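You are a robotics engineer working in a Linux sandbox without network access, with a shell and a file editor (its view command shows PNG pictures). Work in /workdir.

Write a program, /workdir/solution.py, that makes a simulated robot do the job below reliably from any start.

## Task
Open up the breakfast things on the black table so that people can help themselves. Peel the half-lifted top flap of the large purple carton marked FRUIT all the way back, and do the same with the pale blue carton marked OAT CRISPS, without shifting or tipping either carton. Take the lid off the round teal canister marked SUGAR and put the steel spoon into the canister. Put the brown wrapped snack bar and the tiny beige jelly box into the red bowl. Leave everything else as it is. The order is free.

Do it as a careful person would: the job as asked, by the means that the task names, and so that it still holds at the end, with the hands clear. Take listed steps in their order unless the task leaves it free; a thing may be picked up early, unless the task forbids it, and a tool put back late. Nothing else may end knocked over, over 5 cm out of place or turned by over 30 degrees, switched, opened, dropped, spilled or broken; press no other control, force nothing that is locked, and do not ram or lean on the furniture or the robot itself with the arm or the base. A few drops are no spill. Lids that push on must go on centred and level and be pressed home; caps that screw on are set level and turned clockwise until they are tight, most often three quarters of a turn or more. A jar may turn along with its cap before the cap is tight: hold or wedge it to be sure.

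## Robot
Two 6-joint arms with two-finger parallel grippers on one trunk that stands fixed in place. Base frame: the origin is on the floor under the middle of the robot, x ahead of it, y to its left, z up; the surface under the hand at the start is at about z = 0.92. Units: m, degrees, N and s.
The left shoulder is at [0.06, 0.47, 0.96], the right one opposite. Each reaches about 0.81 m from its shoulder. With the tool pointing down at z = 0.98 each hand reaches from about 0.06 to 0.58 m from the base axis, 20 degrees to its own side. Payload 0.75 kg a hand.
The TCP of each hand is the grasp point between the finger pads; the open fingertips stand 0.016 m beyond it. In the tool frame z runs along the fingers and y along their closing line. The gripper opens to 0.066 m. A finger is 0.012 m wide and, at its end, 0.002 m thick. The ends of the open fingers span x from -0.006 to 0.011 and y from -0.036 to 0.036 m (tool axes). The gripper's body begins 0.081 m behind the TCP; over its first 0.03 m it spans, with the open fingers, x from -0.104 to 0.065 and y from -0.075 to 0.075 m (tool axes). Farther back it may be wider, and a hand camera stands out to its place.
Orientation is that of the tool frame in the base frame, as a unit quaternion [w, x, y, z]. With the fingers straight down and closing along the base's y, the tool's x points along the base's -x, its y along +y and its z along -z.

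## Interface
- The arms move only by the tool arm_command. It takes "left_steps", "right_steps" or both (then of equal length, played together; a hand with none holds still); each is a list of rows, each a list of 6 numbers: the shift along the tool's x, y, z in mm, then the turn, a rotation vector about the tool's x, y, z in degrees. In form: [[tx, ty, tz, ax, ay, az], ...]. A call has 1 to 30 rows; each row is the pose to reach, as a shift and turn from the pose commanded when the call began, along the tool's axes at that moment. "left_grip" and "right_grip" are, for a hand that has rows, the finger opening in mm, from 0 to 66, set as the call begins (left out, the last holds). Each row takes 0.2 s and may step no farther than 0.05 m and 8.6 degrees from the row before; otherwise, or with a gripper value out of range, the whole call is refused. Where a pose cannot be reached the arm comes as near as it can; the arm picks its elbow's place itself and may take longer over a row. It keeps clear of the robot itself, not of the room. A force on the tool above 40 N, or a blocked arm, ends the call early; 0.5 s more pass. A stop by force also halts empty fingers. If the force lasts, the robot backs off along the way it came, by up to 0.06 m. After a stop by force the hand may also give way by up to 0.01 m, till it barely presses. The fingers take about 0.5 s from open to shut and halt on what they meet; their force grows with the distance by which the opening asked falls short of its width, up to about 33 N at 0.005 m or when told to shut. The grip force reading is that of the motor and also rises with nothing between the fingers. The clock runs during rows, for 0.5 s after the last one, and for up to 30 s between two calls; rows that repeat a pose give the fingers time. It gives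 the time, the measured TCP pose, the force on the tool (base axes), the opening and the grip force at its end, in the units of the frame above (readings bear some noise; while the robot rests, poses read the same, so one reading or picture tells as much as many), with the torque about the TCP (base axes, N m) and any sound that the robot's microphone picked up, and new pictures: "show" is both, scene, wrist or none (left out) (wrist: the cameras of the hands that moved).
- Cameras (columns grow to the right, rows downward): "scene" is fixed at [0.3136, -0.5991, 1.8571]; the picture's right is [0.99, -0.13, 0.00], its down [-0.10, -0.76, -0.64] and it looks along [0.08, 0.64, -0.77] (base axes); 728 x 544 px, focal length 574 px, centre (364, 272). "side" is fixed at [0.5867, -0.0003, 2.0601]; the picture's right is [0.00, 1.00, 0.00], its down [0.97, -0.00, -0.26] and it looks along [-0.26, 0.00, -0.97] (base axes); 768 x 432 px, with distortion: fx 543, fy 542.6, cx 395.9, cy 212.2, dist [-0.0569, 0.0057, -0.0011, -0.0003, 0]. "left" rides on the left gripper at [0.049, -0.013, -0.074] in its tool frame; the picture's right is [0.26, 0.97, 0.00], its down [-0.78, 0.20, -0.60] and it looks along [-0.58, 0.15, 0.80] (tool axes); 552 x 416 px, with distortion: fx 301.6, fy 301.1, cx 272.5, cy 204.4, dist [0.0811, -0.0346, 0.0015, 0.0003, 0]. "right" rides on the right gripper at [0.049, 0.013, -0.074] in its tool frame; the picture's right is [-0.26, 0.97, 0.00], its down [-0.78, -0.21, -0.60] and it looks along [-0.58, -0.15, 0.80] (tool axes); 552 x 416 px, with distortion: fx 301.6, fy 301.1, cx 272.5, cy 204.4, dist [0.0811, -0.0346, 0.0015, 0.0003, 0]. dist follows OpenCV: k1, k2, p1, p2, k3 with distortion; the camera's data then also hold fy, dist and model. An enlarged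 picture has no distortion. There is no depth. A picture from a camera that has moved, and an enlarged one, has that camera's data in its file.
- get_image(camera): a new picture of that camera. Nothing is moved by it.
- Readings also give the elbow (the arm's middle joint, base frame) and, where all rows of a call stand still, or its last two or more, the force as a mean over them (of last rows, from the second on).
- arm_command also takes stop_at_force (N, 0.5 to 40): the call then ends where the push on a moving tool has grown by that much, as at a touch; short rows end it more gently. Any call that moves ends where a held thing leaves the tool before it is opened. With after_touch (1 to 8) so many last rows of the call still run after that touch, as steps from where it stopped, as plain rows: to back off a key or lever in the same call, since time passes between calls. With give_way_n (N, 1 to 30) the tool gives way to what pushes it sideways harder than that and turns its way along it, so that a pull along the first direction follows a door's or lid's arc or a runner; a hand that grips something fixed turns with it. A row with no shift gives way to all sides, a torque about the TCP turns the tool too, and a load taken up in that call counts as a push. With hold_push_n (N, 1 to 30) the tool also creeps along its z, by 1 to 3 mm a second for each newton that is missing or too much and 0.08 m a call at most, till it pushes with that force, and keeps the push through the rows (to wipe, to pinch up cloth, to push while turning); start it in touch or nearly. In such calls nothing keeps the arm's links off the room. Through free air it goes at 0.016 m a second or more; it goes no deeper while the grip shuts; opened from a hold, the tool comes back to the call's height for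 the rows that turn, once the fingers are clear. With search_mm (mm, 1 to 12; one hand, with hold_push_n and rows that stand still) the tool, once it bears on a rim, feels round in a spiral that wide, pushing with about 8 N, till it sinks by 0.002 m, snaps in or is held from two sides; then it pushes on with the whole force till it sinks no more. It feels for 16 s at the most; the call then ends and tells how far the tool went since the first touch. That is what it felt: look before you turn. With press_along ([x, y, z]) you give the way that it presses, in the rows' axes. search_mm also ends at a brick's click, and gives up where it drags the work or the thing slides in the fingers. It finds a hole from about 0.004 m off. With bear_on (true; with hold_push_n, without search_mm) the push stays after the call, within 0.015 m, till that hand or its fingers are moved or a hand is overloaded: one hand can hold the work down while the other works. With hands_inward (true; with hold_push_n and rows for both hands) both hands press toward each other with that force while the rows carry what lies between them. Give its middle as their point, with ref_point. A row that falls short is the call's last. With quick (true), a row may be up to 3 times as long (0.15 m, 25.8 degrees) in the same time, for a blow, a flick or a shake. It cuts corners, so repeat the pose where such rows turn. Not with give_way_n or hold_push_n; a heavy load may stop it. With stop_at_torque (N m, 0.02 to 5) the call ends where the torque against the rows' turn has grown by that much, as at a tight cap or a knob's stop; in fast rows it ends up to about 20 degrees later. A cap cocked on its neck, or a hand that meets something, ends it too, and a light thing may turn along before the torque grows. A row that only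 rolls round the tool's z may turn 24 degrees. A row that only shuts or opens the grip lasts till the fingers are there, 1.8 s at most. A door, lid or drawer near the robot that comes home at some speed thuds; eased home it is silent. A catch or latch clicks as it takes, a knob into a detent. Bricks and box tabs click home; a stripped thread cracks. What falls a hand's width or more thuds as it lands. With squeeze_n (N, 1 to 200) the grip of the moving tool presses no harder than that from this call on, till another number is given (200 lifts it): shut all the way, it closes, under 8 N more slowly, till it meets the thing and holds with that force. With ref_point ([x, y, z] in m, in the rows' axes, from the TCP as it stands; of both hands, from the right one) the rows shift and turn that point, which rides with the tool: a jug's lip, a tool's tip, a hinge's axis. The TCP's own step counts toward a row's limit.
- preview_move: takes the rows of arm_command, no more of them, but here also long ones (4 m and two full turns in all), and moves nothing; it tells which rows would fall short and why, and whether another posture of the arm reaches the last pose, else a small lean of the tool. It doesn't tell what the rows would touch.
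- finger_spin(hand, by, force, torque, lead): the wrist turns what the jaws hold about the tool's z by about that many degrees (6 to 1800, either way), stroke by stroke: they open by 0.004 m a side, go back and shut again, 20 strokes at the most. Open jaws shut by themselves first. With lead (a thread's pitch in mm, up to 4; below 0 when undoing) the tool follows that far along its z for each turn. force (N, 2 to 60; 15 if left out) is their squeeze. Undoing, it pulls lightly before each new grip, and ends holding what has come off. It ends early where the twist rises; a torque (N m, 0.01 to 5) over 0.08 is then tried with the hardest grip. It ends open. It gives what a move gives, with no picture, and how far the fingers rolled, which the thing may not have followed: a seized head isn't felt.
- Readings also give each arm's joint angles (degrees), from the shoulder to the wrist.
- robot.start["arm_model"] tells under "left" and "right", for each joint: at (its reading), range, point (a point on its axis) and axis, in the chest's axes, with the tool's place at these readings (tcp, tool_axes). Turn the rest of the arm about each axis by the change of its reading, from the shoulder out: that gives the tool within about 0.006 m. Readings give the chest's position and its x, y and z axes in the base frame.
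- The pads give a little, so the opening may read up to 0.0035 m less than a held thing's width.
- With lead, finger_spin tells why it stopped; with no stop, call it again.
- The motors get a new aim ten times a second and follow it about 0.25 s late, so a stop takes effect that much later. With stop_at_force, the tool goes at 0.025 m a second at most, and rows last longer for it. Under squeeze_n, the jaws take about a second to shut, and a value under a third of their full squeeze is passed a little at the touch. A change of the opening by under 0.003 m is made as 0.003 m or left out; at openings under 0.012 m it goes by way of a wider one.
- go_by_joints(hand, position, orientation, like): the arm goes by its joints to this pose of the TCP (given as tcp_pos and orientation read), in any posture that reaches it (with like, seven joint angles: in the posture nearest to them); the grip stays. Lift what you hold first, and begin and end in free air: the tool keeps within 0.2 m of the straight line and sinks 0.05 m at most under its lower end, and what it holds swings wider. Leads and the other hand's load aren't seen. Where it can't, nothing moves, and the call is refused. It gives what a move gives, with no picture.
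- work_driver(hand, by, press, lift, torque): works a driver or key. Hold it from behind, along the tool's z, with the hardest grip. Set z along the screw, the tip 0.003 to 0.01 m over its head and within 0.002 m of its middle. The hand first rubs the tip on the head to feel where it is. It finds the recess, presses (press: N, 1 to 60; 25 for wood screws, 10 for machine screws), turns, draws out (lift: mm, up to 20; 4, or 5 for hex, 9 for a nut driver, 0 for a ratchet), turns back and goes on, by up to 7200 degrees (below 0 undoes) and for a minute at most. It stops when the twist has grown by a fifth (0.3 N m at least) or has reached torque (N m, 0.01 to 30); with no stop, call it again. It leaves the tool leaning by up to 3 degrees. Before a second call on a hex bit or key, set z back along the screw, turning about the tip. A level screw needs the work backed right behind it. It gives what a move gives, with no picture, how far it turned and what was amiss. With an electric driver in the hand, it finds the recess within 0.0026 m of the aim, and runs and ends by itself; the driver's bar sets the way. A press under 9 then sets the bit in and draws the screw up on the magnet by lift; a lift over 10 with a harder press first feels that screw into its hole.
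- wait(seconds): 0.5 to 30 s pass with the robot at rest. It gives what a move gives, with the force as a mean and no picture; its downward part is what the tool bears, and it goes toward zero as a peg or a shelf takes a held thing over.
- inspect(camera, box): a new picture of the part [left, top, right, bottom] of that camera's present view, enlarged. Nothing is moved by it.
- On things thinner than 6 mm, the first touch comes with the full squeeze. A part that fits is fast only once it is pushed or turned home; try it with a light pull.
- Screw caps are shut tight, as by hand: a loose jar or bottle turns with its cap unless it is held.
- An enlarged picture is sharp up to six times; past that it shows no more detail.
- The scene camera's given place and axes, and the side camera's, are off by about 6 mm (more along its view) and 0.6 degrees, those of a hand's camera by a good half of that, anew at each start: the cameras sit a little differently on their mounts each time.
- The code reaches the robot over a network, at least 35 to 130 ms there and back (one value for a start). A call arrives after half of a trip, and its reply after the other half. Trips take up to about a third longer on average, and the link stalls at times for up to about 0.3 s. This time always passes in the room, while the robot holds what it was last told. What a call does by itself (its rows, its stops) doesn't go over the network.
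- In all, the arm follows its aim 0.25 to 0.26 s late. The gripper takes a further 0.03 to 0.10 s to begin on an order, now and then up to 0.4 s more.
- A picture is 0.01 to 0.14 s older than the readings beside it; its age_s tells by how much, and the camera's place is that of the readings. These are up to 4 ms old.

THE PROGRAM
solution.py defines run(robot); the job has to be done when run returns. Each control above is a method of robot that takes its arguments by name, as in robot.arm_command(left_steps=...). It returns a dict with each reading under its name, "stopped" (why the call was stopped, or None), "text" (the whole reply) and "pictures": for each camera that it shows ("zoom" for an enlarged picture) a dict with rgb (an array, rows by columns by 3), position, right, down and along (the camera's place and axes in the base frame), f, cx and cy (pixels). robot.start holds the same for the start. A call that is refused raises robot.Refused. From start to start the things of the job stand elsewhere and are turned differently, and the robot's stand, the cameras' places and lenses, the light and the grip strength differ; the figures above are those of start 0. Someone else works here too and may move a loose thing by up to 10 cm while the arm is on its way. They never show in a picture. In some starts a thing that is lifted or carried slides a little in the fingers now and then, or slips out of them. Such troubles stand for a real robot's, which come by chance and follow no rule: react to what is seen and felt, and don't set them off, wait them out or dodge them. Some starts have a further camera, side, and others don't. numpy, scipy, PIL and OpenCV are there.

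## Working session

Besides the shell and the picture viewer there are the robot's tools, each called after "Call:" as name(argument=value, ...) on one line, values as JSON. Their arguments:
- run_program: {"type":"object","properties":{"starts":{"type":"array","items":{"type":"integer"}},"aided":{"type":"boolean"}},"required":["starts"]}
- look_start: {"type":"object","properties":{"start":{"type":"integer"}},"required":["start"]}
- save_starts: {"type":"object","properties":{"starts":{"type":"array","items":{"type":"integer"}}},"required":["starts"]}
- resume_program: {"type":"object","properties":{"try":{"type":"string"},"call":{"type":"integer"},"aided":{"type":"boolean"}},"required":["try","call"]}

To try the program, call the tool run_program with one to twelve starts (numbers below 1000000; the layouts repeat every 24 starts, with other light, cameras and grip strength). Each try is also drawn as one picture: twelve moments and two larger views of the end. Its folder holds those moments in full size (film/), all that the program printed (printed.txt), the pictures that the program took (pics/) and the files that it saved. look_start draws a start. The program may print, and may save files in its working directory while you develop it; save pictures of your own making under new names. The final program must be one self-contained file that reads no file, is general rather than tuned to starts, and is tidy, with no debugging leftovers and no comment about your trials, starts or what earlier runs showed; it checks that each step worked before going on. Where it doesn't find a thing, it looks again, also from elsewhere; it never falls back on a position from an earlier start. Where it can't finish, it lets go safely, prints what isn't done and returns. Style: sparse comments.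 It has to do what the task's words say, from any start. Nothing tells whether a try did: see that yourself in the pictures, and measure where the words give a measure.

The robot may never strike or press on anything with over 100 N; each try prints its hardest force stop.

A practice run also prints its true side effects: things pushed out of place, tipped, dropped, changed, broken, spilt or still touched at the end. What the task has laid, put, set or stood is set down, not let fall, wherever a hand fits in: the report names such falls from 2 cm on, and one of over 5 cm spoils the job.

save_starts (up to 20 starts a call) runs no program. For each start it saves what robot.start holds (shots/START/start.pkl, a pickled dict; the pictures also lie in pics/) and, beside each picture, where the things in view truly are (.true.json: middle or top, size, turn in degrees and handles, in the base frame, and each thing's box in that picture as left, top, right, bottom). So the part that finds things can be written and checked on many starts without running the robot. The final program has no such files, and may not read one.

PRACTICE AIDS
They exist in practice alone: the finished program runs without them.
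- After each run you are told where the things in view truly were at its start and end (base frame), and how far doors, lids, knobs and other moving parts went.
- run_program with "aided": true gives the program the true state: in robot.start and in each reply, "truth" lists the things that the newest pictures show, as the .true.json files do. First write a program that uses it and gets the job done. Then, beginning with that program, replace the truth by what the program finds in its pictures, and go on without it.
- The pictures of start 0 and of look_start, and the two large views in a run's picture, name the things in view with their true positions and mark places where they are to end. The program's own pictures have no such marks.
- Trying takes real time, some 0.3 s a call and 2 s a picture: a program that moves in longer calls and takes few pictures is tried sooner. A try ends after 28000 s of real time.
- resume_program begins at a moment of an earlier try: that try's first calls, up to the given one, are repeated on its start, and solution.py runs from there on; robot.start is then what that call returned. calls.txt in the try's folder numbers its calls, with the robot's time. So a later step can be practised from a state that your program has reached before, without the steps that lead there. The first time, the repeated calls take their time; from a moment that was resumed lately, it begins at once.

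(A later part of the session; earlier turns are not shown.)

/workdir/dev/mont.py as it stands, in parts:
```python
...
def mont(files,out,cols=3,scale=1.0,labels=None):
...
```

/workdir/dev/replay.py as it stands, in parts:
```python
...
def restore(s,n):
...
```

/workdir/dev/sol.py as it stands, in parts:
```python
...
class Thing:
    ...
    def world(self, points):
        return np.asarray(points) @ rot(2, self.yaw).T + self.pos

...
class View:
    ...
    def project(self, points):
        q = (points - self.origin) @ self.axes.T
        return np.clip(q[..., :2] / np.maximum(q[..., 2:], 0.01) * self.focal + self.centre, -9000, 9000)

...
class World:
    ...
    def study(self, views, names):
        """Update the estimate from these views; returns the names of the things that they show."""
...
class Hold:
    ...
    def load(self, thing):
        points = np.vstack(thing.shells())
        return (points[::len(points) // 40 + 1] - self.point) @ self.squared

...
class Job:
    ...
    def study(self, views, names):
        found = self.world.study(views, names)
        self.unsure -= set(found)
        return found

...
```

```bash
cd /workdir && cat src/c_view.py src/g_world.py && cat dev/cmds.py dev/t_pivot.py dev/moves.py | head -80
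```

```text
# ---------------------------------------------------------------- pictures

# Hue range in degrees, saturation range, and least brightness as a multiple of the table's.
COLOURS = {'purple': (245, 300, 0.17, 1, 0.4), 'pale blue': (165, 225, 0.1, 0.38, 1.1),
           'teal': (165, 200, 0.38, 1, 0.5), 'red': (-15, 11, 0.3, 1, 0.6), 'brown': (12, 42, 0.28, 1, 0.6),
           'beige': (12, 55, 0.1, 0.42, 1.5), 'tan': (12, 55, 0.13, 0.42, 0.7)}


class View:
    """A picture without distortion, with its camera and its colour classes."""

    def __init__(self, picture):
        self.origin = np.array(picture['position'], float)
        self.axes = np.array([picture['right'], picture['down'], picture['along']], float)
        self.focal = np.array([picture['f'], picture.get('fy', picture['f'])])
        self.centre = np.array([picture['cx'], picture['cy']])
        rgb = np.asarray(picture['rgb'], np.float32)
        self.shape = rgb.shape[:2]
        self.hidden = np.zeros(self.shape, bool)
        if picture.get('dist') is not None:
            k = np.vstack([np.c_[np.diag(self.focal), self.centre], UP])
            maps = cv2.initUndistortRectifyMap(k, np.array(picture['dist'], float), None, k, self.shape[::-1], cv2.CV_32FC1)
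            self.hidden = cv2.remap(np.ones(self.shape, np.float32), *maps, cv2.INTER_LINEAR) < 0.99
            rgb = cv2.remap(rgb, *maps, cv2.INTER_LINEAR, borderMode=cv2.BORDER_REPLICATE)
        self.rgb = cv2.GaussianBlur(rgb, (0, 0), 0.7)
        self.tone = np.sqrt(self.rgb)
        self.masks = {}

    def depth(self, points):
        return (points - self.origin) @ self.axes[2]

    def pixel_size(self, point):
        return max(norm(point - self.origin), 0.1) / self.focal[0]

    def project(self, points):
        q = (points - self.origin) @ self.axes.T
        return np.clip(q[..., :2] / np.maximum(q[..., 2:], 0.01) * self.focal + self.centre, -9000, 9000)

    def on_plane(self, pixel, z):
        ray = np.append((np.asarray(pixel) - self.centre) / self.focal, 1) @ self.axes
        return self.origin + ray * (z - self.origin[2]) / min(ray[2], -1e-3)

    def sample(self, image, pixels, outside=0):
        u, v = (np.atleast_2d(pixels[..., k]).astype(np.float32) for k in (0, 1))
        return cv2.remap(np.asarray(image, np.float32), u, v, cv2.INTER_LINEAR, borderValue=(outside,) * 3)

    def hull(self, points):
        return cv2.convexHull(np.int32(self.project(points) * 16))[:, 0]

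    def region(self, points, grow=0.0):
        """Mask of the convex hull of the points, grown by a length in metres."""
        mask = np.zeros(self.shape, np.uint8)
        if self.depth(points).max() > 0.02:
            hull = self.hull(points)
            cv2.fillConvexPoly(mask, hull, 1, shift=4)
            if grow:
                cv2.polylines(mask, [hull], True, 1, int(2 * grow / self.pixel_size(points.mean(0))) + 1, shift=4)
        return mask > 0

    def silhouette(self, thing, grow=0.0):
        return np.any([self.region(thing.world(shell), grow) for shell in thing.shells()], axis=0)

    def total(self, image, points):
        hull = self.hull(points)
        low = np.clip(hull.min(0) // 16, 0, self.shape[::-1])
        high = np.clip(hull.max(0) // 16 + 2, 0, self.shape[::-1])
        if (high <= low).any() or self.depth(points[0]) < 0.02:
            return 0.0
        mask = np.zeros((high - low)[::-1], np.uint8)
        cv2.fillConvexPoly(mask, np.int32(hull - low * 16), 1, shift=4)
        return float((image[low[1]:high[1], low[0]:high[0]] * mask).sum())

    def hide_balls(self, centres, radii):
        mask = self.hidden.astype(np.uint8)
        for pixel, depth, radius in zip(self.project(centres), self.depth(centres), radii):
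            if depth > 0.05:
                cv2.circle(mask, tuple(np.int32(pixel)), int(radius * self.focal[0] / depth), 1, -1)
        self.hidden = mask > 0

    def classify(self):
        """Balance the colours on the table top and sort the pixels into classes."""
        self.table = self.region(block(0.74, 1.1, 0) + [0.62, -0.1, TABLE])
        pixels = self.rgb[self.table & ~self.hidden]
        pixels = pixels[(np.ptp(pixels, axis=1) < 0.25 * pixels.max(1)) & (pixels.max(1) < 125)]
        grey = np.median(pixels, 0) if len(pixels) > 3000 else np.array([68, 65, 61.0])
        glare = np.clip((self.rgb.max(2, keepdims=True) - 225) / 25, 0, 1)
        gain = grey.mean() / grey * (1 - glare) + glare
        self.balanced = np.float32(self.rgb * gain / np.clip(grey.mean(), 55, 75))
        hue, sat, val = cv2.split(cv2.cvtColor(self.balanced, cv2.COLOR_RGB2HSV))
        for name, (h0, h1, s0, s1, v0) in COLOURS.items():
            self.masks[name] = ((hue - h0) % 360 < h1 - h0) & (sat > s0) & (sat <= s1) & (val > v0)
        self.masks['beige'] |= (sat < 0.2) & (val > 2.4) & (~self.masks['pale blue'] | (self.rgb[..., 0] > self.rgb[..., 2]))
        self.masks['bare'] = (sat * np.minimum(val, 1) < 0.13) & (val < 2.1)

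    def contrast(self):
        """How far each pixel departs from its surroundings, where 1 is a clear departure."""
        if 'contrast' not in self.masks:
            shrink = min(1, (self.origin[2] - TABLE) * 1.1 / self.focal[0] / 0.0025)
            small = cv2.resize(np.uint8(np.clip(self.balanced * 60, 0, 255)), None, fx=shrink, fy=shrink, interpolation=cv2.INTER_AREA)
            around = cv2.resize(cv2.medianBlur(small, 23), self.shape[::-1]) / np.float32(60)
            change = np.log((self.balanced + 0.3) / (around + 0.3))
            light = change.mean(2)
            self.masks['contrast'] = np.maximum(light / 0.2, -light / 0.35) + norm(change - light[..., None]) / 0.12
        return self.masks['contrast']

    def evidence(self, colour):
        """Per pixel: +1 for a thing of this colour, -1 against it."""
        if colour == 'steel':
            return np.minimum(self.contrast(), 1) * 2 - 1
        weight = np.where(self.masks['bare'], -1, -0.3).astype(np.float32)
        if colour in ('purple', 'pale blue'):
            weight[self.masks['beige'] | self.masks['brown']] = 0.3
        if colour == 'pale blue':
            weight[self.masks['purple'] | self.masks['teal']] = -0.6
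        if colour == 'beige':
            weight[self.masks['tan']], weight[self.masks['red']] = 0.15, -1
        weight[self.masks[colour]] = 1
        if colour == 'pale blue':
            weight[~self.table & self.masks[colour]] = 0.2
        return weight

    def edges(self, pixels, normals, reach):
        """The offset along each normal to the clearest edge nearby, and whether there is one."""
        steps = np.arange(-reach - 0.75, reach + 0.8, 0.25)
        lines = pixels[:, None] + normals[:, None] * steps[:, None]
        tangents = normals[:, None, ::-1] * [1, -1]
        profile = sum(self.sample(self.tone, lines + k * tangents) for k in (-2, 0, 2)) / 3
        slope, steps = norm(profile[:, 6:] - profile[:, :-6]), steps[3:-3]
        k = (np.minimum(slope, 1 + slope / 4) * np.exp(-0.5 * (steps / reach) ** 2)).argmax(1)
        return steps[k], (slope.max(1) > 0.3) & (abs(steps[k]) < reach)

    def crease(self, ends, hidden):
        """How clear an edge runs between two points, in the part that is in sight."""
        line = self.project(np.linspace(*ends, 40))
        across = (line[-1] - line[0])[::-1] * [1, -1] / max(norm(line[-1] - line[0]), 1)
        steps = np.r_[-1:1:5j] * max(1, 0.002 / self.pixel_size(ends.mean(0)))
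        near, far = (self.sample(self.tone, line + (steps[:, None, None] + side) * across) for side in (-1, 1))
        seen = self.sample(hidden, line, 1)[0] < 0.5
        return (norm((near - far)[:, seen].sum(1)).max() * seen.sum()) ** 0.5 / len(line)

    def ridge(self, ends, hidden):
        """How clearly a thin bar between two points stands out from a ground that is alike on both its sides."""
        line = self.project(np.linspace(*ends, 24))
        along = line[-1] - line[0]
        across = along[::-1] * [0.009, -0.009] / max(norm(along), 1) / self.pixel_size(ends.mean(0))
        strips = np.array([line - across, line, line + across])
        seen = self.sample(hidden, strips, 1).max(0) < 0.5
        if seen.sum() < 7 or seen.mean() * norm(along) < 20:
            return 0.0
        left, middle, right = self.sample(self.tone, strips[:, seen])
        return np.median(np.minimum(norm(middle - left), norm(middle - right)) - norm(left - right))

    def contour(self, thing, hidden):
        """Points on the thing's visible outlines, as a mix of its corners, and their normals in the picture."""
        shells = [thing.world(shell) for shell in thing.shells()]
        pieces = shells + [thing.world(detail) for detail in thing.details(thing.local(self.origin))]
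        corners = np.vstack(pieces)
        mixes, normals, first = [np.zeros((0, len(corners)))], [np.zeros((0, 2))], 0
        for number, piece in enumerate(pieces):
            first += len(piece)
            if self.depth(piece).min() < 0.02:
                continue
            order = cv2.convexHull(np.float32(self.project(piece)), returnPoints=False)[:, 0] + first - len(piece)
            after = np.roll(order, -1)
            sides = self.project(corners[after]) - self.project(corners[order])
            length = np.r_[0, np.cumsum(norm(sides))]
            at = np.arange(2, length[-1], max(5, length[-1] / 200))
            k = np.searchsorted(length, at) - 1
            share = (at - length[k]) / norm(sides)[k]
            mix = np.zeros((len(at), len(corners)))
            mix[range(len(at)), order[k]], mix[range(len(at)), after[k]] = 1 - share, share
            normal = sides[k, ::-1] * [1, -1] / norm(sides)[k, None]
            covered = hidden
            if number < len(shells):
                covered = np.any([hidden] + [self.region(other) for other in shells if other is not piece], axis=0)
            if len(at):
                pixels = self.project(mix @ corners)
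                free = self.sample(covered, pixels + 3 * normal, 1)[0] + self.sample(hidden, pixels - 3 * normal, 1)[0] < 0.1
                mixes.append(mix[free])
                normals.append(normal[free])
        return np.vstack(mixes), np.vstack(normals)


# ---------------------------------------------------------------- what is where

LANDMARKS = ('bowl', 'canister', 'fruit')
GOOD_FIT = {'bowl': 0.55, 'canister': 0.5, 'fruit': 0.35, 'oat': 0.4, 'lid': 0.35, 'bar': 0.35, 'jelly': 0.55, 'spoon': 0.55}
VESSELS = {'bar': ('bowl', 0.028, 0.045), 'jelly': ('bowl', 0.016, 0.055), 'lid': ('canister', LID_SEAT, 0.035)}


class World:
    """Estimates the places of the things and the errors of all cameras together, as one Kalman filter."""

    def __init__(self, robot):
        self.robot, self.things, self.aligned, self.pushed = robot, {}, set(), set()
        self.arms = {name: Arm(robot, name, self.things) for name in ('left', 'right')}
        self.fixed = [name for name in robot.start['pictures'] if name in ('scene', 'side')]
        self.cameras = {**self.arms, **{name: FixedCamera(name) for name in self.fixed}}
        self.models = {name: Thing(name, UP * TABLE, size=SIZES.get(name, ())) for name in COLOUR}
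        spreads = {**{name: camera.spread for name, camera in self.cameras.items()}, **{name: np.ones(4) for name in COLOUR}}
        self.cov = np.diag(np.concatenate(list(spreads.values())) ** 2)
        ends = np.cumsum([len(spread) for spread in spreads.values()])
        self.pending = np.zeros(len(self.cov))
        self.index = {name: np.arange(end - len(spread), end) for (name, spread), end in zip(spreads.items(), ends)}

    def put(self, thing, spread=0.03):
        """Enter a thing at a new and still uncertain place."""
        k = self.index[thing.name]
        self.things[thing.name] = thing
        self.cov[k], self.cov[:, k], self.pending[k] = 0, 0, 0
        self.cov[k, k] = np.array([spread, spread, 0.03 if thing.name in CARTONS else 0.3, 0.03]) ** 2

    def snap(self, name):
        camera = self.cameras[name]
        view = View(self.robot.get_image(camera=name)['pictures'][name])
        view.camera, view.reading = camera, camera.reading(view)
        view.origin, view.axes = camera.place(view.reading, camera.error)
        for arm in self.arms.values():
            if arm is camera:
                view.opening, view.load = arm.opening, arm.load
            else:
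                centres, radii = arm.balls(arm.joints)
                view.hide_balls(centres, radii + 0.012)
        return view

    def prepare(self, view):
        camera = view.camera
        view.origin, view.axes = camera.place(view.reading, camera.error)
        if camera.name in self.arms:
            pos, axes = forward(camera.base(), view.reading + camera.error[:6])[:2]
            load = [] if view.load is None else [(view.load, 0.008)]
            for points, grow in [(finger(view.opening, side), 0.0015) for side in (-1, 1)] + load:
                view.hidden |= view.region(points @ axes.T + pos, grow)
        view.classify()

    def hidden(self, view, thing, everything=False):
        """The pixels of a view in which other things stand before this one, or anywhere."""
        foot = np.array([[*view.origin[:2], TABLE + 0.01]])
        before = [other for name, other in self.things.items() if name not in (thing.name, thing.inside)
                  and (everything or other.inside == thing.name or other.gap(foot) < thing.gap(foot))]
        return np.any([view.hidden] + [view.silhouette(other, 0.004) for other in before], axis=0)

    def search(self, thing, views, everything=False, within=9.0):
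        return Search(thing, views, [self.hidden(view, thing, everything) for view in views], within)

    def align(self, views):
        """First bearings for cameras that may still be some degrees off."""
        sightings = []
        for name in LANDMARKS:
            model = self.things.get(name, self.models[name])
            fits = [(view, Search(model, [view], [view.hidden]).anywhere()) for view in views]
            fits = [(view, fit) for view, fit in fits if merit(fit) > GOOD_FIT[name] and fit.seen > 0.45]
            if fits:
                middle = np.median([fit.pos for _, fit in fits], axis=0)
                if name not in self.things:
                    self.put(min((fit for _, fit in fits), key=lambda fit: norm(fit.pos - middle)))
                sightings += [(view, fit) for view, fit in fits if norm(fit.pos - self.things[name].pos) < 0.08]
        self.adjust(views, sightings)
        self.aligned |= {view.camera.name for view, _ in sightings}

    def shown(self, thing, views):
        """How well the thing fits in each of the views that should show it."""
        return [quality for quality, share, pixels in self.search(thing, views).marks(thing) if share > 0.2 or pixels > 1000]

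    def locate(self, name, views):
        """Whether the views show the thing, at its last place or at a new one."""
        known, need = self.things.get(name), GOOD_FIT[name]
        if not known:
            return self.discover(self.models[name], views)
        shown = self.shown(known, views)
        if not shown:
            return name in LANDMARKS and self.discover(known, views, 0.16)
        search = self.search(known, views)
        still, fit = search.judge([*known.pos[:2], known.yaw]), search.nearby()
        if fit.quality > need and fit.seen > 0.45 and search.gain(fit) > 0.13:
            self.put(fit)
            return True
        faint = need + 0.1 if known.covered and name != 'spoon' else 0.4
        return still.quality > need or self.discover(known, views, 0.16) or max(shown) > faint

    def discover(self, last, views, within=9.0):
        """Look for a thing at a new place: on the table, or else in or on the vessel that can take it."""
        name = last.name
        homes = [(replace(last, pos=np.r_[last.pos[:2], TABLE], inside=''), within)]
        vessel, height, play = VESSELS.get(name, ('', 0, 0))
        if vessel in self.things:
            homes.append((replace(last, pos=self.things[vessel].pos + UP * height, inside=vessel), play))
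        sizes = [SIZES[name], tuple(np.take(SIZES[name], [0, 2, 1]))] if name == 'jelly' else [last.size]
        for model, radius in homes:
            fits = [self.search(replace(model, size=size), views, True, radius).anywhere() if name not in LANDMARKS
                    else Search(model, views, [view.hidden for view in views], radius).anywhere() for size in sizes]
            fit = max(fits, key=lambda fit: merit(fit) + 0.08 * (fit.size == sizes[0]))
            core = (fit.outline() + fit.outline().mean(0)) / 2
            free = fit.inside or all(other.gap(core).min() > -0.006 for other in self.things.values() if other.name != name)
            if merit(fit) > GOOD_FIT[name] + 0.05 and fit.seen > 0.45 and free:
                self.put(fit)
                return True
        return False

    def lose(self, thing):
        """Forget where a thing is, apart from a hint."""
        self.things.pop(thing.name, None)
        self.models[thing.name] = replace(thing, pos=np.r_[thing.pos[:2], TABLE], inside='')

    def find_flap(self, name, views):
        """Set a flap to the angle at which it covers bare card, and its own edge and that of its tab show."""
        carton, k = self.things[name], self.index[name][3]
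        masks, half = [self.hidden(view, carton) for view in views], carton.size[1] / 2 - 0.01
        cards = [np.where(view.masks['beige'] | view.masks['brown'], 0.1 + 0.9 * view.table, -1) * 10 * view.pixel_size(carton.pos) ** 1.5
                 * ~(mask | view.region(carton.world(block(*carton.size)))) for view, mask in zip(views, masks)]

        def score(each):
            edges = [each.world([(x, -half, z), (x, half, z)]) for x, z in each.flap_section()[1:]]
            return sum(view.total(card, each.world(each.shells()[1])) + sum(view.crease(edge, mask) for edge in edges)
                       for view, card, mask in zip(views, cards, masks))
        self.things[name] = max((replace(carton, flap=angle) for angle in np.arange(30, 173) * DEG), key=score)
        self.cov[k], self.cov[:, k], self.cov[k, k] = 0, 0, 0.02 ** 2

    def study(self, views, names):
        """Update the estimate from these views; returns the names of the things that they show."""
        for view in views:
            self.prepare(view)
            k = self.index[view.camera.name]
            self.cov[k, k] += view.camera.drift ** 2
        if any(view.camera.name not in self.aligned for view in views):
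            self.align(views)
        found = [name for name in COLOUR if name in names and self.locate(name, views)]
        for name in found:
            k = self.index[name]
            self.cov[k, k] += np.array([0.001, 0.001, 0.005, 0]) ** 2
            if name in self.pushed:
                self.cov[k, k] += np.array([0.008, 0.002, 0.02, 0]) ** 2
                self.find_flap(name, views)
                self.pushed.remove(name)
        sightings = []
        for name, thing in self.things.items():
            if name in found or name in LANDMARKS + CARTONS:
                sightings += [(view, thing) for view, (quality, share, pixels) in zip(views, self.search(thing, views).marks(thing))
                              if (share > 0.15 or pixels > 1000) and quality > (0.2 if name in found else GOOD_FIT[name])]
        self.cov, self.pending = self.adjust(views, sightings), 0 * self.pending
        return found

    def adjust(self, views, sightings):
        """Move cameras and things until the outlines lie on the edges in the views. Returns the new covariance."""
        prior = np.linalg.inv(self.cov)
        masks = [self.hidden(view, thing) for view, thing in sightings]
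        for turn_number, reach in enumerate((10, 10, 7, 5, 3, 2, 2)):
            normal, pull = prior.copy(), -prior @ self.pending
            for (view, first), hidden in zip(sightings, masks):
                k = np.r_[self.index[view.camera.name], self.index[first.name]]
                slopes, misses = self.edge_terms(view, first if turn_number == 0 else None, first.name, hidden, reach)
                normal[np.ix_(k, k)] += slopes.T @ slopes
                pull[k] += slopes.T @ misses
            step = np.linalg.solve(normal, pull)
            self.pending += step
            for name, camera in self.cameras.items():
                camera.error = camera.error + step[self.index[name]]
            for name, thing in self.things.items():
                self.things[name] = thing.shifted(step[self.index[name]])
        for view in views:
            view.origin, view.axes = view.camera.place(view.reading, view.camera.error)
        return np.linalg.inv(normal)

    def edge_terms(self, view, guess, name, hidden, reach):
        """Weighted distances from one outline to its edges, and their slopes over the camera's and the thing's values."""
        camera, thing = view.camera, self.things[name]
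        view.origin, view.axes = camera.place(view.reading, camera.error)
        guess = guess or thing
        mix, normals = view.contour(guess, hidden)
        if len(mix) < 8:
            return np.zeros((0, len(camera.error) + 4)), np.zeros(0)
        eye, moved = guess.local(view.origin), copy(view)

        def across(change, base=thing):
            moved.origin, moved.axes = camera.place(view.reading, camera.error + change[:-4])
            each = base.shifted(change[-4:])
            return (moved.project(mix @ each.world(np.vstack(each.shells() + each.details(eye)))) * normals).sum(1)

        steps = np.eye(len(camera.error) + 4) * 1e-5
        corners = guess.world(np.vstack(guess.shells() + guess.details(eye)))
        offsets, found = view.edges(view.project(mix @ corners), normals, reach)
        now = across(0 * steps[0])
        slopes = np.transpose([across(step) - now for step in steps]) / 1e-5
        misses = across(0 * steps[0], guess) + offsets - now
        noise = np.hypot(0.6, 0.0007 / view.pixel_size(thing.pos)) * max(1, len(mix) / 25) ** 0.5
        weight = found / noise / np.hypot(1, offsets / (reach / 3.5))
        return slopes * weight[:, None], misses * weight

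    def shows_handle(self, view):
        """Whether something thin leans in the canister."""
        canister = self.things['canister']
        hidden = np.float32(view.hidden | ~view.region(canister.world(SHAPES['rim'])))
        return any(view.ridge(canister.world(np.array([(0.007, skew, 0.055), (0.047, 0, 0.14)]) @ rot(2, angle).T), hidden) > 0.55
                   for angle, skew in product(np.arange(0, 360, 2) * DEG, (0, -0.008, 0.008, -0.016, 0.016)))

    def clutter(self, views, radius, cell=0.002):
        """Points on the table's plane, and how unlike bare table a disc around each looks. Lone lines count little."""
        plane = table_grid(cell, 0.15)
        total, weights = 0, 1
        for view in views:
            pixels = view.project(plane)
            hidden = np.any([view.hidden] + [view.silhouette(thing, 0.004) for thing in self.things.values()], axis=0)
            shown = ndimage.binary_erosion((view.sample(hidden, pixels, 1) < 0.1) & (view.depth(plane) > 0.02), iterations=4)
            colour = np.log(view.sample(view.balanced, pixels) + 0.05)
            light = ndimage.grey_opening(colour.mean(2), 11)
            tint = norm(cv2.blur(colour - colour.mean(2, keepdims=True), (7, 7)))
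            rough = ndimage.gaussian_gradient_magnitude(light, 1.5) / cell
            odd = np.clip(np.max([tint / 0.03 - 1.3, rough / 40 - 0.2, light / 0.2 - 3], axis=0), 0, 1)
            weight = shown * 0.02 / view.pixel_size(plane.mean((0, 1)))
            total, weights = total + weight * odd, weights + weight
        dense = np.clip(ndimage.gaussian_filter(total / weights, 0.012 / cell) / 0.1 - 1.1, 0, 1.5)
        disc = cv2.getStructuringElement(cv2.MORPH_ELLIPSE, (2 * int(radius / cell) + 1,) * 2)
        return plane[::5, ::5], cv2.filter2D((0.4 * total + 0.2) / weights + dense, -1, disc / disc.sum())[::5, ::5]
from wv import *
def calls(d):
    f=open(d+'/calls.pkl','rb');L=[]
    while True:
        try: L.append(pickle.load(f))
        except EOFError: return L
def track(d,h):
    st=pickle.load(open(d+'/start.pkl','rb'));S_=np.array([.06,.47 if h=='left' else -.47,.96])
    p,R=np.array([.3,S_[1],1.16]),pointing(0,np.pi/2);out=[]
    for n,(m,kw,r) in enumerate(calls(d)):
        if m=='arm_command' and h+'_steps' in kw:
            row=np.array(kw[h+'_steps'][-1]);p,R=p+R@row[:3]/1000,R@turn(row[3:]*DEG)
            pm,Rm=rpose(r,h);out.append((n+1,p,pm,inverse(S_,p,R),inverse(S_,pm,Rm),r,kw))
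    return out
if __name__=='__main__':
    T=track(sys.argv[1],sys.argv[2])
    from PIL import Image,ImageDraw
    im=Image.new('RGB',(1700,1000),'white');D=ImageDraw.Draw(im);N=len(T);a,b=int(sys.argv[3]),int(sys.argv[4]);T=T[a:b]
    for j,k in enumerate((0,1,2,4)):
        c=np.array([t[3][k] for t in T])/DEG;m=np.array([t[4][k] for t in T])/DEG;mid=np.median(m);sc=min(60,115/max(abs(c-mid).max(),abs(m-mid).max()))
        for v,col in((c,'red'),(m,'blue')):
            pts=[(20+i*1660/len(T),125+250*j-(x-mid)*sc) for i,x in enumerate(v)];D.line(pts,fill=col)
            for x,y in pts: D.ellipse([x-2,y-2,x+2,y+2],fill=col)
        D.text((5,250*j+5),f'joint {k}; bar=1deg',fill='black');D.line([(8,250*j+30),(8,250*j+30+sc)],fill='black',width=3)
    im.save('view/m.png')
"""spoon lifts: tilt after the first and second lift call"""
import sys,glob;sys.path.insert(0,'/workdir/dev')
from moves import *
from scipy.spatial.transform import Rotation as Ro
for d in sorted(sum([glob.glob('/workdir/runs/'+g) for g in sys.argv[1:]],[])):
    try: L=calls(d)
    except Exception: continue
    S=None;rows=[]
    for i,(m,kw,r) in enumerate(L):
        T=[t for t in r.get('truth') or [] if t['name']=='spoon'];S=T[0] if T else S
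        if m=='arm_command':
            h='left' if 'left_steps' in kw else 'right';rows.append((i+1,h,kw,r,S))
    for k,(n,h,kw,r,S) in enumerate(rows[:-4]):
        p=np.array(r[h+'_tcp_pos'])
        if kw.get(h+'_grip')==0 and S and S['centre'][2]<0.935 and p[2]<0.95 and np.linalg.norm(p[:2]-S['centre'][:2])<0.07 and 0.001<r[h+'_opening']<0.014 and rows[k-1][3].get(h+'_opening',0)>0.02:
            w,*x=r[h+'_orientation'];A=Ro.from_quat([*x,w]).as_matrix();y=np.radians(S['yaw']);u=np.array([np.cos(y),np.sin(y),0])
            print(d[14:],n,'f%.0f o%.1f Fz%.0f'%(r[h+'_grasp_force'],r[h+'_opening']*1e3,r[h+'_force'][2]),'tilt%.0f flip%d tw%.0f'%(np.degrees(np.arcsin(A[:,2]@u)),A[:,0]@u>0,np.degrees(np.arcsin(A[:,1]@u))),' '.join('%s%d/t%d'%('S' if q[3]['stopped'] else '',(q[3][h+'_tcp_pos'][2]-p[2])*1e3,q[4].get('tilt',0)) for q in rows[k+1:k+4]))
"""print jumps of things in the truth of a run: python3 dev/moves.py RUNDIR..."""
import pickle,sys,numpy as np
def calls(d):
    f=open(d+'/calls.pkl','rb');L=[]
    while 1:
        try:L.append(pickle.load(f))
        except EOFError:return L
if __name__=='__main__':
  for d in sys.argv[1:]:
    last={};at={}
    for i,(m,kw,r) in enumerate(calls(d)):
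        for t in r.get('truth') or []:
            n=t['name'];c=np.array(t['centre'])
            if n in('pastry pack',): continue
            if n in last and np.linalg.norm((c-last[n])[:2])>.012 and abs(c[2]-last[n][2])<.002: print(d[-10:],'#%d..%d'%(at[n],i+1),n,last[n],c,m)
            last[n]=c;at[n]=i+1
```

```bash
cd /workdir && cat src/a_head.py src/b_things.py src/d_find.py && ls runs/031_start108 | head -30 && ls runs/031_start108/pics | tail -32 | tr '\n' ' ' && cat dev/rec.py
```

```text
"""Open two cartons and the sugar canister, put the spoon in it, fill the red bowl."""
from copy import copy
from dataclasses import dataclass, replace
from itertools import product

import cv2
import numpy as np
from scipy import ndimage
from scipy.spatial.transform import Rotation

DEG = np.pi / 180
UP = np.array([0, 0, 1.0])
TABLE = 0.92
WORK_AREA = np.array([[0.24, -0.56], [0.78, 0.52]])


# ---------------------------------------------------------------- geometry

def rot(axis, angle):
    c, s = np.cos(angle), np.sin(angle)
    i, j = (axis + 1) % 3, (axis + 2) % 3
    m = np.eye(3)
    m[i, i], m[i, j], m[j, i], m[j, j] = c, -s, s, c
    return m


def turn(vector):
    return Rotation.from_rotvec(vector).as_matrix()


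def turn_vector(matrix):
    return Rotation.from_matrix(matrix).as_rotvec()


def norm(v):
    return np.linalg.norm(v, axis=-1)


def wrap(angle, period=2 * np.pi):
    return (angle + period / 2) % period - period / 2


def lathe(profile, n=32):
    a = np.linspace(0, 2 * np.pi, n, endpoint=False)
    return np.vstack([np.c_[r * np.cos(a), r * np.sin(a), np.full(n, z)] for r, z in profile])


def block(dx, dy, dz):
    return np.array(list(product((-dx / 2, dx / 2), (-dy / 2, dy / 2), (0, dz))))


def line_gap(points, corners):
    """Distance from each point to a line through these corners."""
    start, along = corners[:-1], np.diff(corners, axis=0)
    offset = points[:, None] - start
    share = np.clip((offset * along).sum(2) / (along ** 2).sum(1), 0, 1)
    return norm(offset - share[..., None] * along).min(1)


def in_work_area(pos, margin=0.0):
    return ((pos[..., :2] > WORK_AREA[0] - margin) & (pos[..., :2] < WORK_AREA[1] + margin)).all(-1)


def table_grid(cell, margin):
    (x0, y0), (x1, y1) = WORK_AREA + [[-margin], [margin]]
    y, x = np.meshgrid(np.arange(y0, y1, cell), np.arange(x0, x1, cell))
    return np.stack([x, y, np.full_like(x, TABLE)], -1)


def climb(score, start, steps, levels=5):
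    """Pattern search for a maximum."""
    x, steps = np.array(start, float), np.diag(steps)
    best = score(x)
    for _ in range(levels):
        for _ in range(20):
            before = best
            for step in (*steps, *-steps):
                value = score(x + step)
                if value > best:
                    x, best = x + step, value
            if best == before:
                break
        steps = steps / 2
    return x, best


def cheapest(options, extra):
    """Of (cost, item) pairs the item, or None, for which cost + extra(item) is least, and that sum."""
    best, total = None, np.inf
    for cost, item in sorted(options, key=lambda option: option[0]):
        if cost >= total:
            break
        cost += extra(item)
        if cost < total:
            best, total = item, cost
    return best, total


def squeeze_cost(gap, least, plenty=0.025):
    return np.inf if gap < least else max(0, plenty - gap) * 30


# ---------------------------------------------------------------- the things

CARTONS = ('fruit', 'oat')
SIZES = {'fruit': (0.053, 0.235, 0.191), 'oat': (0.049, 0.186, 0.198), 'bar': (0.125, 0.034, 0.021),
         'jelly': (0.054, 0.029, 0.050), 'spoon': (0.189, 0.039, 0.018)}
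FLAP_AJAR, FLAP_OPEN = 40 * DEG, 170 * DEG
# Round things as radius against height; the spoon as height and half width along its length.
PROFILES = {'canister': np.array([(0, 0), (0.053, 0), (0.053, 0.135)]),
            'lid': np.array([(0.0555, 0), (0.0555, 0.015), (0.048, 0.0205), (0.025, 0.025), (0, 0.0265)]),
            'bowl': np.array([(0, 0), (0.03, 0), (0.042, 0.005), (0.0585, 0.02), (0.0685, 0.04), (0.0755, 0.047), (0.0755, 0.05)])}
KNOB = np.array([(0.005, 0.032), (0.0105, 0.037), (0.0105, 0.041), (0.008, 0.044)])
LID_SEAT = 0.121
SPOON = np.array([(-0.094, 0.002, 0.0055), (-0.07, 0.003, 0.0055), (-0.026, 0.008, 0.004), (0.025, 0.016, 0.0025)])
SHAPES = {name: lathe(profile) for name, profile in PROFILES.items()}
SHAPES.update(
    knob=lathe(KNOB, 16), rim=lathe([(0.0517, 0.135)]),
    belly=lathe(PROFILES['bowl'][:-2]), lip=lathe(PROFILES['bowl'][-2:]),
    scoop=lathe([(1, 0.012), (0.5, 0.002)], 16) * [0.031, 0.0195, 1] + [0.0635, 0, 0],
    stem=np.array([(x, side * half, z) for x, z, half in SPOON for side in (-1, 1)]),
    bar=np.vstack([block(0.084, 0.024, 0.021), block(0.09, 0.034, 0.011) + UP * 0.005, block(0.125, 0.03, 0) + UP * 0.0105]))
COLOUR = {'bowl': 'red', 'canister': 'teal', 'fruit': 'purple', 'oat': 'pale blue', 'lid': 'teal',
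          'bar': 'brown', 'jelly': 'beige', 'spoon': 'steel'}


@dataclass
class Thing:
    """A thing with the middle of its foot at pos. A carton's flap is hinged along its +x side."""
    name: str
    pos: np.ndarray
    yaw: float = 0.0
    size: tuple = ()
    flap: float = FLAP_AJAR
    covered: bool = True
    with_spoon: bool = False
    inside: str = ''
    quality: float = 0.0
    seen: float = 0.0

    def world(self, points):
        return np.asarray(points) @ rot(2, self.yaw).T + self.pos

    def local(self, points):
        return (points - self.pos) @ rot(2, self.yaw)

    def shifted(self, change):
        x, y, yaw, flap = change
        return replace(self, pos=self.pos + [x, y, 0], yaw=self.yaw + yaw, flap=self.flap + flap)

    def near(self, other):
        return norm(self.pos - other.pos) < 0.012 and abs(wrap(self.yaw - other.yaw)) < 10 * DEG and self.size == other.size

    def flap_section(self):
        """Hinge, free edge and edge of the tuck tab, as x and z."""
        width, _, height = self.size
        angles = self.flap - np.array([0, 105 * DEG])
        parts = np.c_[-np.cos(angles), np.sin(angles)] * [[width], [0.0135]]
        return np.cumsum([(width / 2 - 0.0005, height), *parts], axis=0)

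    def shells(self):
        """Convex pieces that together give the thing's outline."""
        if self.name in CARTONS:
            halves = self.size[1] / 2 - np.array([0.001, 0.001, 0.007])
            flap = [(x, side * half, z) for (x, z), half in zip(self.flap_section(), halves) for side in (-1, 1)]
            return [block(*self.size), np.array(flap)]
        if self.name == 'jelly':
            return [block(*self.size)]
        if self.name == 'canister' and self.covered:
            return [SHAPES['canister'], SHAPES['lid'] + UP * LID_SEAT]
        pieces = {'bowl': ('belly', 'lip'), 'spoon': ('scoop', 'stem')}
        return [SHAPES[piece] for piece in pieces.get(self.name, [self.name])]

    def details(self, eye):
        """Outlines that show inside the thing's own from this point of its frame."""
        if self.name in CARTONS and eye[0] < -0.06:
            return [block(*self.size)[:4]]
        if self.name == 'canister':
            return [SHAPES['knob'] + UP * LID_SEAT if self.covered else SHAPES['rim']]
        return [SHAPES['knob']] * (self.name == 'lid')

    def outline(self):
        return self.world(np.vstack(self.shells()))

    def patches(self):
        """Convex patches of colour as (points, colour, weight); a weight of -1 cuts a hole."""
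        colour = COLOUR[self.name]
        if self.name == 'spoon':
            return [(self.world(shell), colour, weight) for shell, weight in zip(self.shells(), (1, 2))]
        if self.name in CARTONS and self.flap > 2 * FLAP_AJAR:
            body = self.world(block(*self.size))
            return [(body, colour, 1), (body[1::2], colour, -1)]
        patches = [(self.outline(), colour, 1)]
        if self.name == 'canister' and not self.covered:
            patches.append((self.world(SHAPES['rim']), colour, -1))
        if self.name == 'lid':
            patches.append((self.world(SHAPES['knob']), 'brown', 3))
        return patches

    def gap(self, points):
        """Distance from each point to the thing."""
        x, y, z = self.local(points).T
        if self.name in PROFILES:
            section = np.c_[np.hypot(x, y), z]
            gap = line_gap(section, PROFILES[self.name]) - 0.002
            if self.with_spoon:
                gap = np.minimum(gap, line_gap(section, np.array([(0, 0.17), (0.06, 0.17), (0.04, 0.135)])) - 0.02)
            if self.name == 'canister' and self.covered:
                gap = np.minimum(gap, replace(self, name='lid', pos=self.pos + UP * LID_SEAT).gap(points))
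            return np.minimum(gap, norm(section - [0, 0.036]) - 0.011) if self.name == 'lid' else gap
        beyond = np.c_[abs(x), abs(y), z] - np.multiply(self.size, [0.5, 0.5, 1])
        gap = norm(np.maximum(beyond, 0)) + np.minimum(beyond.max(1), 0)
        if self.name in CARTONS:
            gap = np.minimum(gap, np.hypot(line_gap(np.c_[x, z], self.flap_section()), np.maximum(beyond[:, 1], 0)))
        return gap


class Search:
    """Fits the silhouette of one thing to the colours in some views, leaving out their hidden pixels."""

    def __init__(self, thing, views, hidden, within=9.0):
        self.thing, self.views, self.hidden, self.within = thing, views, hidden, within
        self.colour = COLOUR[thing.name]
        self.weights = [{colour: view.evidence(colour) * ~mask for _, colour, _ in thing.patches()}
                        for view, mask in zip(views, hidden)]
        self.turns = thing.name in ('bar', 'jelly', 'spoon')

    def at(self, x):
        return replace(self.thing, pos=np.array([x[0], x[1], self.thing.pos[2]]), yaw=x[2] if self.turns else self.thing.yaw)

    def allowed(self, pos, margin=0.0):
        return in_work_area(pos, margin) & (norm(pos[..., :2] - self.thing.pos[:2]) < self.within + margin)

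    def score(self, x):
        thing = self.at(x)
        return sum(weight * view.total(weights[colour], points) * view.pixel_size(thing.pos) ** 1.5
                   for points, colour, weight in thing.patches() for view, weights in zip(self.views, self.weights))

    def refine(self, pos, yaw, levels=4):
        n = 3 if self.turns else 2
        return climb(self.score, [pos[0], pos[1], yaw][:n], [0.008, 0.008, 0.12][:n], levels)

    def marks(self, thing):
        """For each view: how well the thing fills its silhouette without spilling over, and its share and pixels in sight."""
        patches = [(points, weight) for points, colour, weight in thing.patches() if colour == self.colour]
        marks = np.zeros((len(self.views), 3))
        for mark, view, weights, hidden in zip(marks, self.views, self.weights, self.hidden):
            inside, core, wider = np.zeros((3, *view.shape), bool)
            area = 0
            for points, weight in patches:
                inside = inside | view.region(points) if weight > 0 else inside & ~view.region(points)
                core |= view.region(points, 0.005)
                wider |= view.region(points, 0.014)
                area += np.sign(weight) * cv2.contourArea(view.hull(points)) / 256
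            seen, rim = inside & ~hidden, wider & ~core & ~hidden
            if seen.sum() > 40 and rim.sum() > 10:
                fill = np.clip(weights[self.colour][seen] * 0.8 + 0.4, 0, 1).mean()
                spill = np.clip(weights[self.colour][rim] * 1.4 - 0.4, 0, 1).mean()
                mark[:] = fill - spill, min(1, seen.sum() / max(area, 1)), seen.sum()
                if thing.name == 'spoon':
                    ridge = max(view.ridge(thing.world([(-0.088, y, 0.002), (0.01, y, 0.013)]), hidden) for y in (-0.002, 0, 0.002))
                    mark[0] += 0.15 * np.clip(ridge - 0.8, -1.8, 0.7)
        return marks

    def judge(self, x):
        thing = self.at(x)
        quality, share, _ = self.marks(thing).T
        weight = share ** 2 / [view.pixel_size(thing.pos) for view in self.views]
        return replace(thing, quality=quality @ weight / max(weight.sum(), 1e-9), seen=share.max())

    def gain(self, fit):
        """How much better a fit is than the thing's known place, in the views that show both."""
        old, new = self.marks(self.thing), self.marks(fit)
        weight = np.minimum(old, new)[:, 1] ** 2 / [view.pixel_size(fit.pos) for view in self.views]
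        return (new - old)[:, 0] @ weight / max(weight.sum(), 1e-9)

    def blob_seeds(self, view, weight):
        mask = cv2.morphologyEx(np.uint8(weight > 0.9), cv2.MORPH_OPEN, np.ones((2, 2)))
        _, _, stats, middles = cv2.connectedComponentsWithStats(cv2.morphologyEx(mask, cv2.MORPH_CLOSE, np.ones((5, 5))))
        height = (TABLE + self.thing.outline()[:, 2].max()) / 2
        found = []
        for k in 1 + np.argsort(-stats[1:, cv2.CC_STAT_AREA])[:30]:
            pos = view.on_plane(middles[k], height)
            if stats[k, cv2.CC_STAT_AREA] * view.pixel_size(pos) ** 2 > 2.5e-4 and self.allowed(pos, 0.05):
                found.append(pos)
        return [(pos, yaw * DEG) for pos in found[:5] for yaw in ((0, 60, 120) if self.turns else (0,))]

    def spoon_seeds(self, cell=0.002):
        """Matched filter on the table plane: contrast along the spoon and none beside it."""
        plane = table_grid(cell, 0.1) + UP * 0.008
        flat = sum(view.sample(weights[self.colour], view.project(plane)) * (view.depth(plane) > 0.02)
                   for view, weights in zip(self.views, self.weights))
        found = []
        for yaw in np.arange(0, 360, 6) * DEG:
            kernel = np.zeros((121, 121), np.float32)
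            for points, _, weight in replace(self.thing, pos=np.zeros(3), yaw=yaw).patches():
                hull = cv2.convexHull(np.int32((points[:, 1::-1] / cell + 60) * 16))
                kernel += weight * cv2.fillConvexPoly(np.zeros(kernel.shape, np.uint8), hull, 1, shift=4)
            gap = ndimage.distance_transform_edt(kernel == 0)
            beside = (gap > 2) & (gap < 7)
            response = cv2.filter2D(flat, -1, kernel / kernel.sum() - beside / np.float32(beside.sum()))
            response[~self.allowed(plane)] = -9
            k = np.unravel_index(response.argmax(), response.shape)
            found.append((response[k], plane[k], yaw))
        return [seed[1:] for seed in sorted(found, key=lambda seed: -seed[0])[:8]]

    def nearby(self):
        return self.judge(self.refine(self.thing.pos, self.thing.yaw)[0])

    def anywhere(self):
        if self.thing.name == 'spoon':
            seeds = self.spoon_seeds()
        else:
            seeds = [seed for view, weights in zip(self.views, self.weights) for seed in self.blob_seeds(view, weights[self.colour])]
        seeds = sorted(seeds, key=lambda seed: -self.score([*seed[0][:2], seed[1]]))[:24]
        distinct = []
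        for x, _ in sorted((self.refine(*seed, 2) for seed in seeds), key=lambda fit: -fit[1]):
            if self.allowed(x) and all(norm(x[:2] - other[:2]) > 0.03 for other in distinct):
                distinct.append(x)
        fits = [self.judge(self.refine(x, x[-1])[0]) for x in distinct[:4]]
        return max(fits, key=merit, default=replace(self.thing, quality=0, seen=0))


def merit(fit):
    return fit.quality * min(1, fit.seen / 0.7) ** 0.5
calls.pkl
calls.txt
dev.txt
film
film.png
pics
printed.txt
solution.py
start.pkl
study_015.pkl
study_018.pkl
study_022.pkl
study_029.pkl
study_062.pkl
study_064.pkl
study_068.pkl
study_072.pkl
study_079.pkl
study_095.pkl
study_101.pkl
study_120.pkl
study_134.pkl
084_scene.json 084_scene.png 085_side.json 085_side.png 091_left.json 091_left.png 092_scene.json 092_scene.png 093_side.json 093_side.png 111_scene.json 111_scene.png 112_side.json 112_side.png 117_left.json 117_left.png 118_scene.json 118_scene.png 119_side.json 119_side.png 138_left.json 138_left.png 139_scene.json 139_scene.png 140_side.json 140_side.png 154_left.json 154_left.png 155_scene.json 155_scene.png 156_side.json 156_side.png import pickle,time,copy as _cp
class Rec:
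    """dev wrapper: logs calls, truth, and World state before each study"""
    def __init__(s,robot):
        s._r=robot;s.start=robot.start;s.Refused=robot.Refused;s.f=open('dev.txt','w');s.truth={};s.n=0;s.take(robot.start)
    def take(s,r):
        for t in r.get('truth') or []: s.truth[t['name']]=t
    def say(s,*a): print(*a,file=s.f,flush=True)
    def __getattr__(s,m):
        def call(**kw):
            r=getattr(s._r,m)(**kw);s.n+=1;s.take(r);s.last=r
            with open('calls.pkl','ab') as f: pickle.dump((m,kw,{k:v for k,v in r.items() if k not in('pictures',)}),f)
            if m=='get_image': s.pic=r['pictures'][kw['camera']];s.say('#%d pic %s'%(s.n,kw['camera']))
            elif m=='arm_command':
                h='left' if 'left_steps' in kw else 'right'
                s.say('#%d t%.0f %s rows%d end%s grip%s -> tcp%s F%s op%.4f gf%.0f %s %s'%(s.n,r['time_s'],h[0],len(kw[h+'_steps']),np.round(kw[h+'_steps'][-1],1).tolist(),kw.get(h+'_grip'),np.round(r[h+'_tcp_pos'],4).tolist(),np.round(r[h+'_force']).tolist(),r[h+'_opening'],r[h+'_grasp_force'],r['stopped'] or '',[l for l in r['text'].split('\n') if 'sound' in l or 'heard' in l] or ''))
            return r
        return call
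TN={'fruit':'pastry box flap','oat':'oat cereal box flap','canister':'canister','bowl':'bowl','bar':'snack bar','jelly':'jelly box','spoon':'spoon','lid':'lid'}
def _err(R,W,names):
    out=[]
    for n in names:
        t=W.things.get(n);T=R.truth.get(TN[n])
        if t is None or T is None: out.append(n+'?');continue
        if n in CARTONS:
            c=np.array(T['pivot'])-[t.size[0]/2,0,0];out.append('%s %d,%d/%.0f fl%.0f(%.0f) piv%s'%(n,*np.round((t.pos-c)[:2]*1000),t.yaw/DEG,t.flap/DEG,T['now'],T['pivot']))
        else: out.append('%s %d,%d/%.0f'%(n,*np.round((t.pos[:2]-T['centre'][:2])*1000),wrap(t.yaw/DEG-T['yaw'],360 if n=='spoon' else 180) if t.size else 0))
    return ' | '.join(out)
def _hook():
    snap0,study0,sb0=World.snap,World.study,Setback.__init__
    def snap(W,name):
        v=snap0(W,name);v.raw=(name,{**W.robot.pic},{h:(a.read,a.opening,a.load) for h,a in W.arms.items()});return v
    def study(W,views,names,*a,**k):
        R=W.robot
        state=dict(things={n:vars(t) for n,t in W.things.items()},cov=W.cov,pending=W.pending,aligned=W.aligned,err={n:c.error for n,c in W.cameras.items()},lens={n:c.error[12:] for n,c in W.arms.items()})
        pickle.dump((state,[v.raw for v in views],list(names),R.truth),open('study_%03d.pkl'%R.n,'wb'))
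        t0=time.process_time();f=study0(W,views,names,*a,**k)
        R.say('  study%d %s found %s :: %s cpu%.1f'%(R.n,list(names),f,_err(R,W,[n for n in COLOUR if n in names]),time.process_time()-t0));return f
    World.snap,World.study=snap,study
_hook()
def dev(robot):
    R=Rec(robot);pickle.dump(robot.start,open('start.pkl','wb'));return R
```

```bash
cd /workdir && cat dev/t_loc.py dev/v1.py | head -60; for s in 108 110 10 3; do grep -n "study.*\['canister'\]" runs/031_start$s/dev.txt | cut -c1-110 | tail -6; echo; done
```

```text
"""t_loc.py RUN:n name -> what locate sees"""
import sys;sys.path.insert(0,'/workdir/dev')
from replay import *
import replay
for a in sys.argv[2:]:
  d,ns=a.split(':');replay.rdir=lambda s:'runs/'+d;name=sys.argv[1]
  for n in ns.split(','):
    J,views,names,truth=restore(0,int(n));W=J.world
    for v in views: W.prepare(v)
    k=W.things[name];S=W.search(k,views);still=S.judge([*k.pos[:2],k.yaw]);fit=S.nearby();T=truth[TN.get(name,name)]
    e=lambda t:'%s/%.0f q%.2f'%(np.round((t.pos[:2]-T['centre'][:2])*1000),wrap(t.yaw/DEG-T['yaw'],180),t.quality)
    print(n,'still',e(still),S.marks(k).round(2).tolist(),'fit',e(fit),S.marks(fit).round(2).tolist());f=W.study(views,names);print('   after',f,e(W.things[name]))
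import sys;sys.path.insert(0,'dev')
from replay import *
import replay
ims=[];lab=[]
for a in sys.argv[3:]:
    d,ns=a.split(':');replay.rdir=lambda s:'runs/'+d
    for n in ns.split(','):
        J,views,names,truth=restore(0,int(n));f=J.world.study(views,names)
        v=views[0];ims.append(show(v,list(J.things.values())));lab.append(f'{d}:{n} {f}')
mont(ims,'view/m.png',int(sys.argv[1]),float(sys.argv[2]),lab)
25:  study22 ['canister'] found ['canister'] :: canister 1,2/0 cpu0.5
33:  study29 ['canister'] found ['canister'] :: canister 1,2/0 cpu0.5
105:  study95 ['canister'] found ['canister'] :: canister 1,3/0 cpu0.3
112:  study101 ['canister'] found ['canister'] :: canister 1,3/0 cpu0.4
132:  study120 ['canister'] found ['canister'] :: canister 0,3/0 cpu0.4
147:  study134 ['canister'] found ['canister'] :: canister 1,3/0 cpu0.4

112:  study101 ['canister'] found [] :: canister 2,-4/0 cpu0.4
116:  study104 ['canister'] found [] :: canister 2,-4/0 cpu0.3
122:  study109 ['canister', ''] found ['canister'] :: canister 2,-4/0 cpu0.4
128:  study114 ['canister'] found [] :: canister 2,-4/0 cpu0.3
148:  study133 ['canister'] found [] :: canister 2,-3/0 cpu0.4
165:  study149 ['canister'] found ['canister'] :: canister 2,-3/0 cpu0.4

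163:  study148 ['canister'] found ['canister'] :: canister 4,3/0 cpu0.4
203:  study183 ['canister'] found ['canister'] :: canister 5,3/0 cpu0.2
224:  study203 ['canister'] found ['canister'] :: canister 5,3/0 cpu0.3
241:  study219 ['canister'] found ['canister'] :: canister 6,3/0 cpu0.3
259:  study236 ['canister'] found ['canister'] :: canister 6,2/0 cpu0.2
279:  study255 ['canister'] found ['canister'] :: canister 5,2/0 cpu0.3

25:  study22 ['canister'] found ['canister'] :: canister 2,-1/0 cpu0.5
33:  study29 ['canister'] found ['canister'] :: canister 2,-1/0 cpu0.5
107:  study97 ['canister'] found ['canister'] :: canister 3,-1/0 cpu0.3
114:  study103 ['canister'] found ['canister'] :: canister 2,-1/0 cpu0.4
134:  study122 ['canister'] found ['canister'] :: canister 2,-1/0 cpu0.3
149:  study136 ['canister'] found ['canister'] :: canister 2,-1/0 cpu0.4
```

```bash
cd /workdir && cat dev/replay.py && cat > dev/t_hang.py <<'E'
"""pictures of the spoon hanging over the canister"""
import sys,glob;sys.path.insert(0,'/workdir/dev')
from replay import *
import replay
from moves import calls
def cases(globs):
    for d in sorted(sum([glob.glob('runs/'+g) for g in globs],[])):
        prev=None
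        for f in sorted(glob.glob(d+'/study_*.pkl')):
            st,raws,names,truth=pickle.load(open(f,'rb'));n=int(f[-7:-4])
            arms=raws[0][2];h=[h for h in arms if arms[h][2] is not None]
            if h and names==['canister'] and raws[0][0] in arms and prev and np.ptp(arms[h[0]][2],axis=0).max()>0.14:
                yield d,prev,n,h[0];break
            if raws[-1][0] in('scene','side'): prev=n
if __name__=='__main__':
    ims=[];lab=[]
    for d,p,n,h in cases(sys.argv[1:]):
        replay.rdir=lambda s:d
        J,views,names,truth=restore(0,n);J.world.study(views,names);arm=J.arms[h];pos,axes=arm.pose
        pts=arm.load@axes.T+pos
        for v in views:
            im=np.uint8(v.rgb).copy();c=v.project(pts.mean(0)[None])[0].astype(int);r=90 if v.camera is not arm else 200
            big=cv2.resize(cv2.getRectSubPix(im,(2*r,2*r),tuple(map(float,c))),(400,400),interpolation=cv2.INTER_CUBIC)
            for q in (v.project(pts)-c+r)*200/r: cv2.circle(big,tuple(map(int,q)),1,(255,255,0),-1)
            ims.append(big);lab.append('%s:%d t%d'%(d[5:],n,truth['spoon'].get('tilt',0)))
    mont(ims,'view/m.png',3,1,lab)
E
OMP_NUM_THREADS=1 python3 dev/t_hang.py '031_*'
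```

```text
from wv import *
import glob
class Fake:
    def get_image(s,camera): return dict(pictures={camera:s.pic})
def rdir(s): return sorted(glob.glob(f'/workdir/runs/*_start{s}'))[-1]
def studies(s): return sorted(int(f[-7:-4]) for f in glob.glob(rdir(s)+'/study_*.pkl'))
def restore(s,n):
    d=rdir(s);r=Fake();r.start=pickle.load(open(d+'/start.pkl','rb'));J=Job(r);W=J.world
    st,raws,names,truth=pickle.load(open(d+'/study_%03d.pkl'%n,'rb'))
    W.things.update({k:Thing(**{a:b for a,b in v.items() if a in Thing.__dataclass_fields__}) for k,v in st['things'].items()});W.aligned=st['aligned']
    keep=np.arange(len(W.cov)) if len(W.cov)==len(st['cov']) else np.r_[0:9,15:24,30:len(W.cov)]
    W.cov[np.ix_(keep,keep)],W.pending[keep]=st['cov'],st['pending']
    for k,c in W.cameras.items(): c.error[:len(st['err'][k])]=st['err'][k]
    for k,a in W.arms.items(): a.error[12:]=st['lens'][k]
    views=[]
    for name,pic,arms in raws:
        r.pic=pic
        for h,(rd,op,ld) in arms.items(): W.arms[h].read,W.arms[h].opening,W.arms[h].load=rd,op,ld
        views.append(W.snap(name))
    return J,views,names,truth
if __name__=='__main__':
    ims=[];lab=[]
    for a in sys.argv[3:]:
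        s,ns=a.split(':') if ':' in a else (a,None)
        for n in ([int(x) for x in ns.split(',')] if ns else studies(s)[1:]):
            J,views,names,truth=restore(s,n);f=J.world.study(views,names)
            for v in views: ims.append(show(v,[J.things[k] for k in names if k in J.things]));lab.append(f'{s}:{n} {f}')
    mont(ims,'view/m.png',int(sys.argv[1]),float(sys.argv[2]),lab)
```

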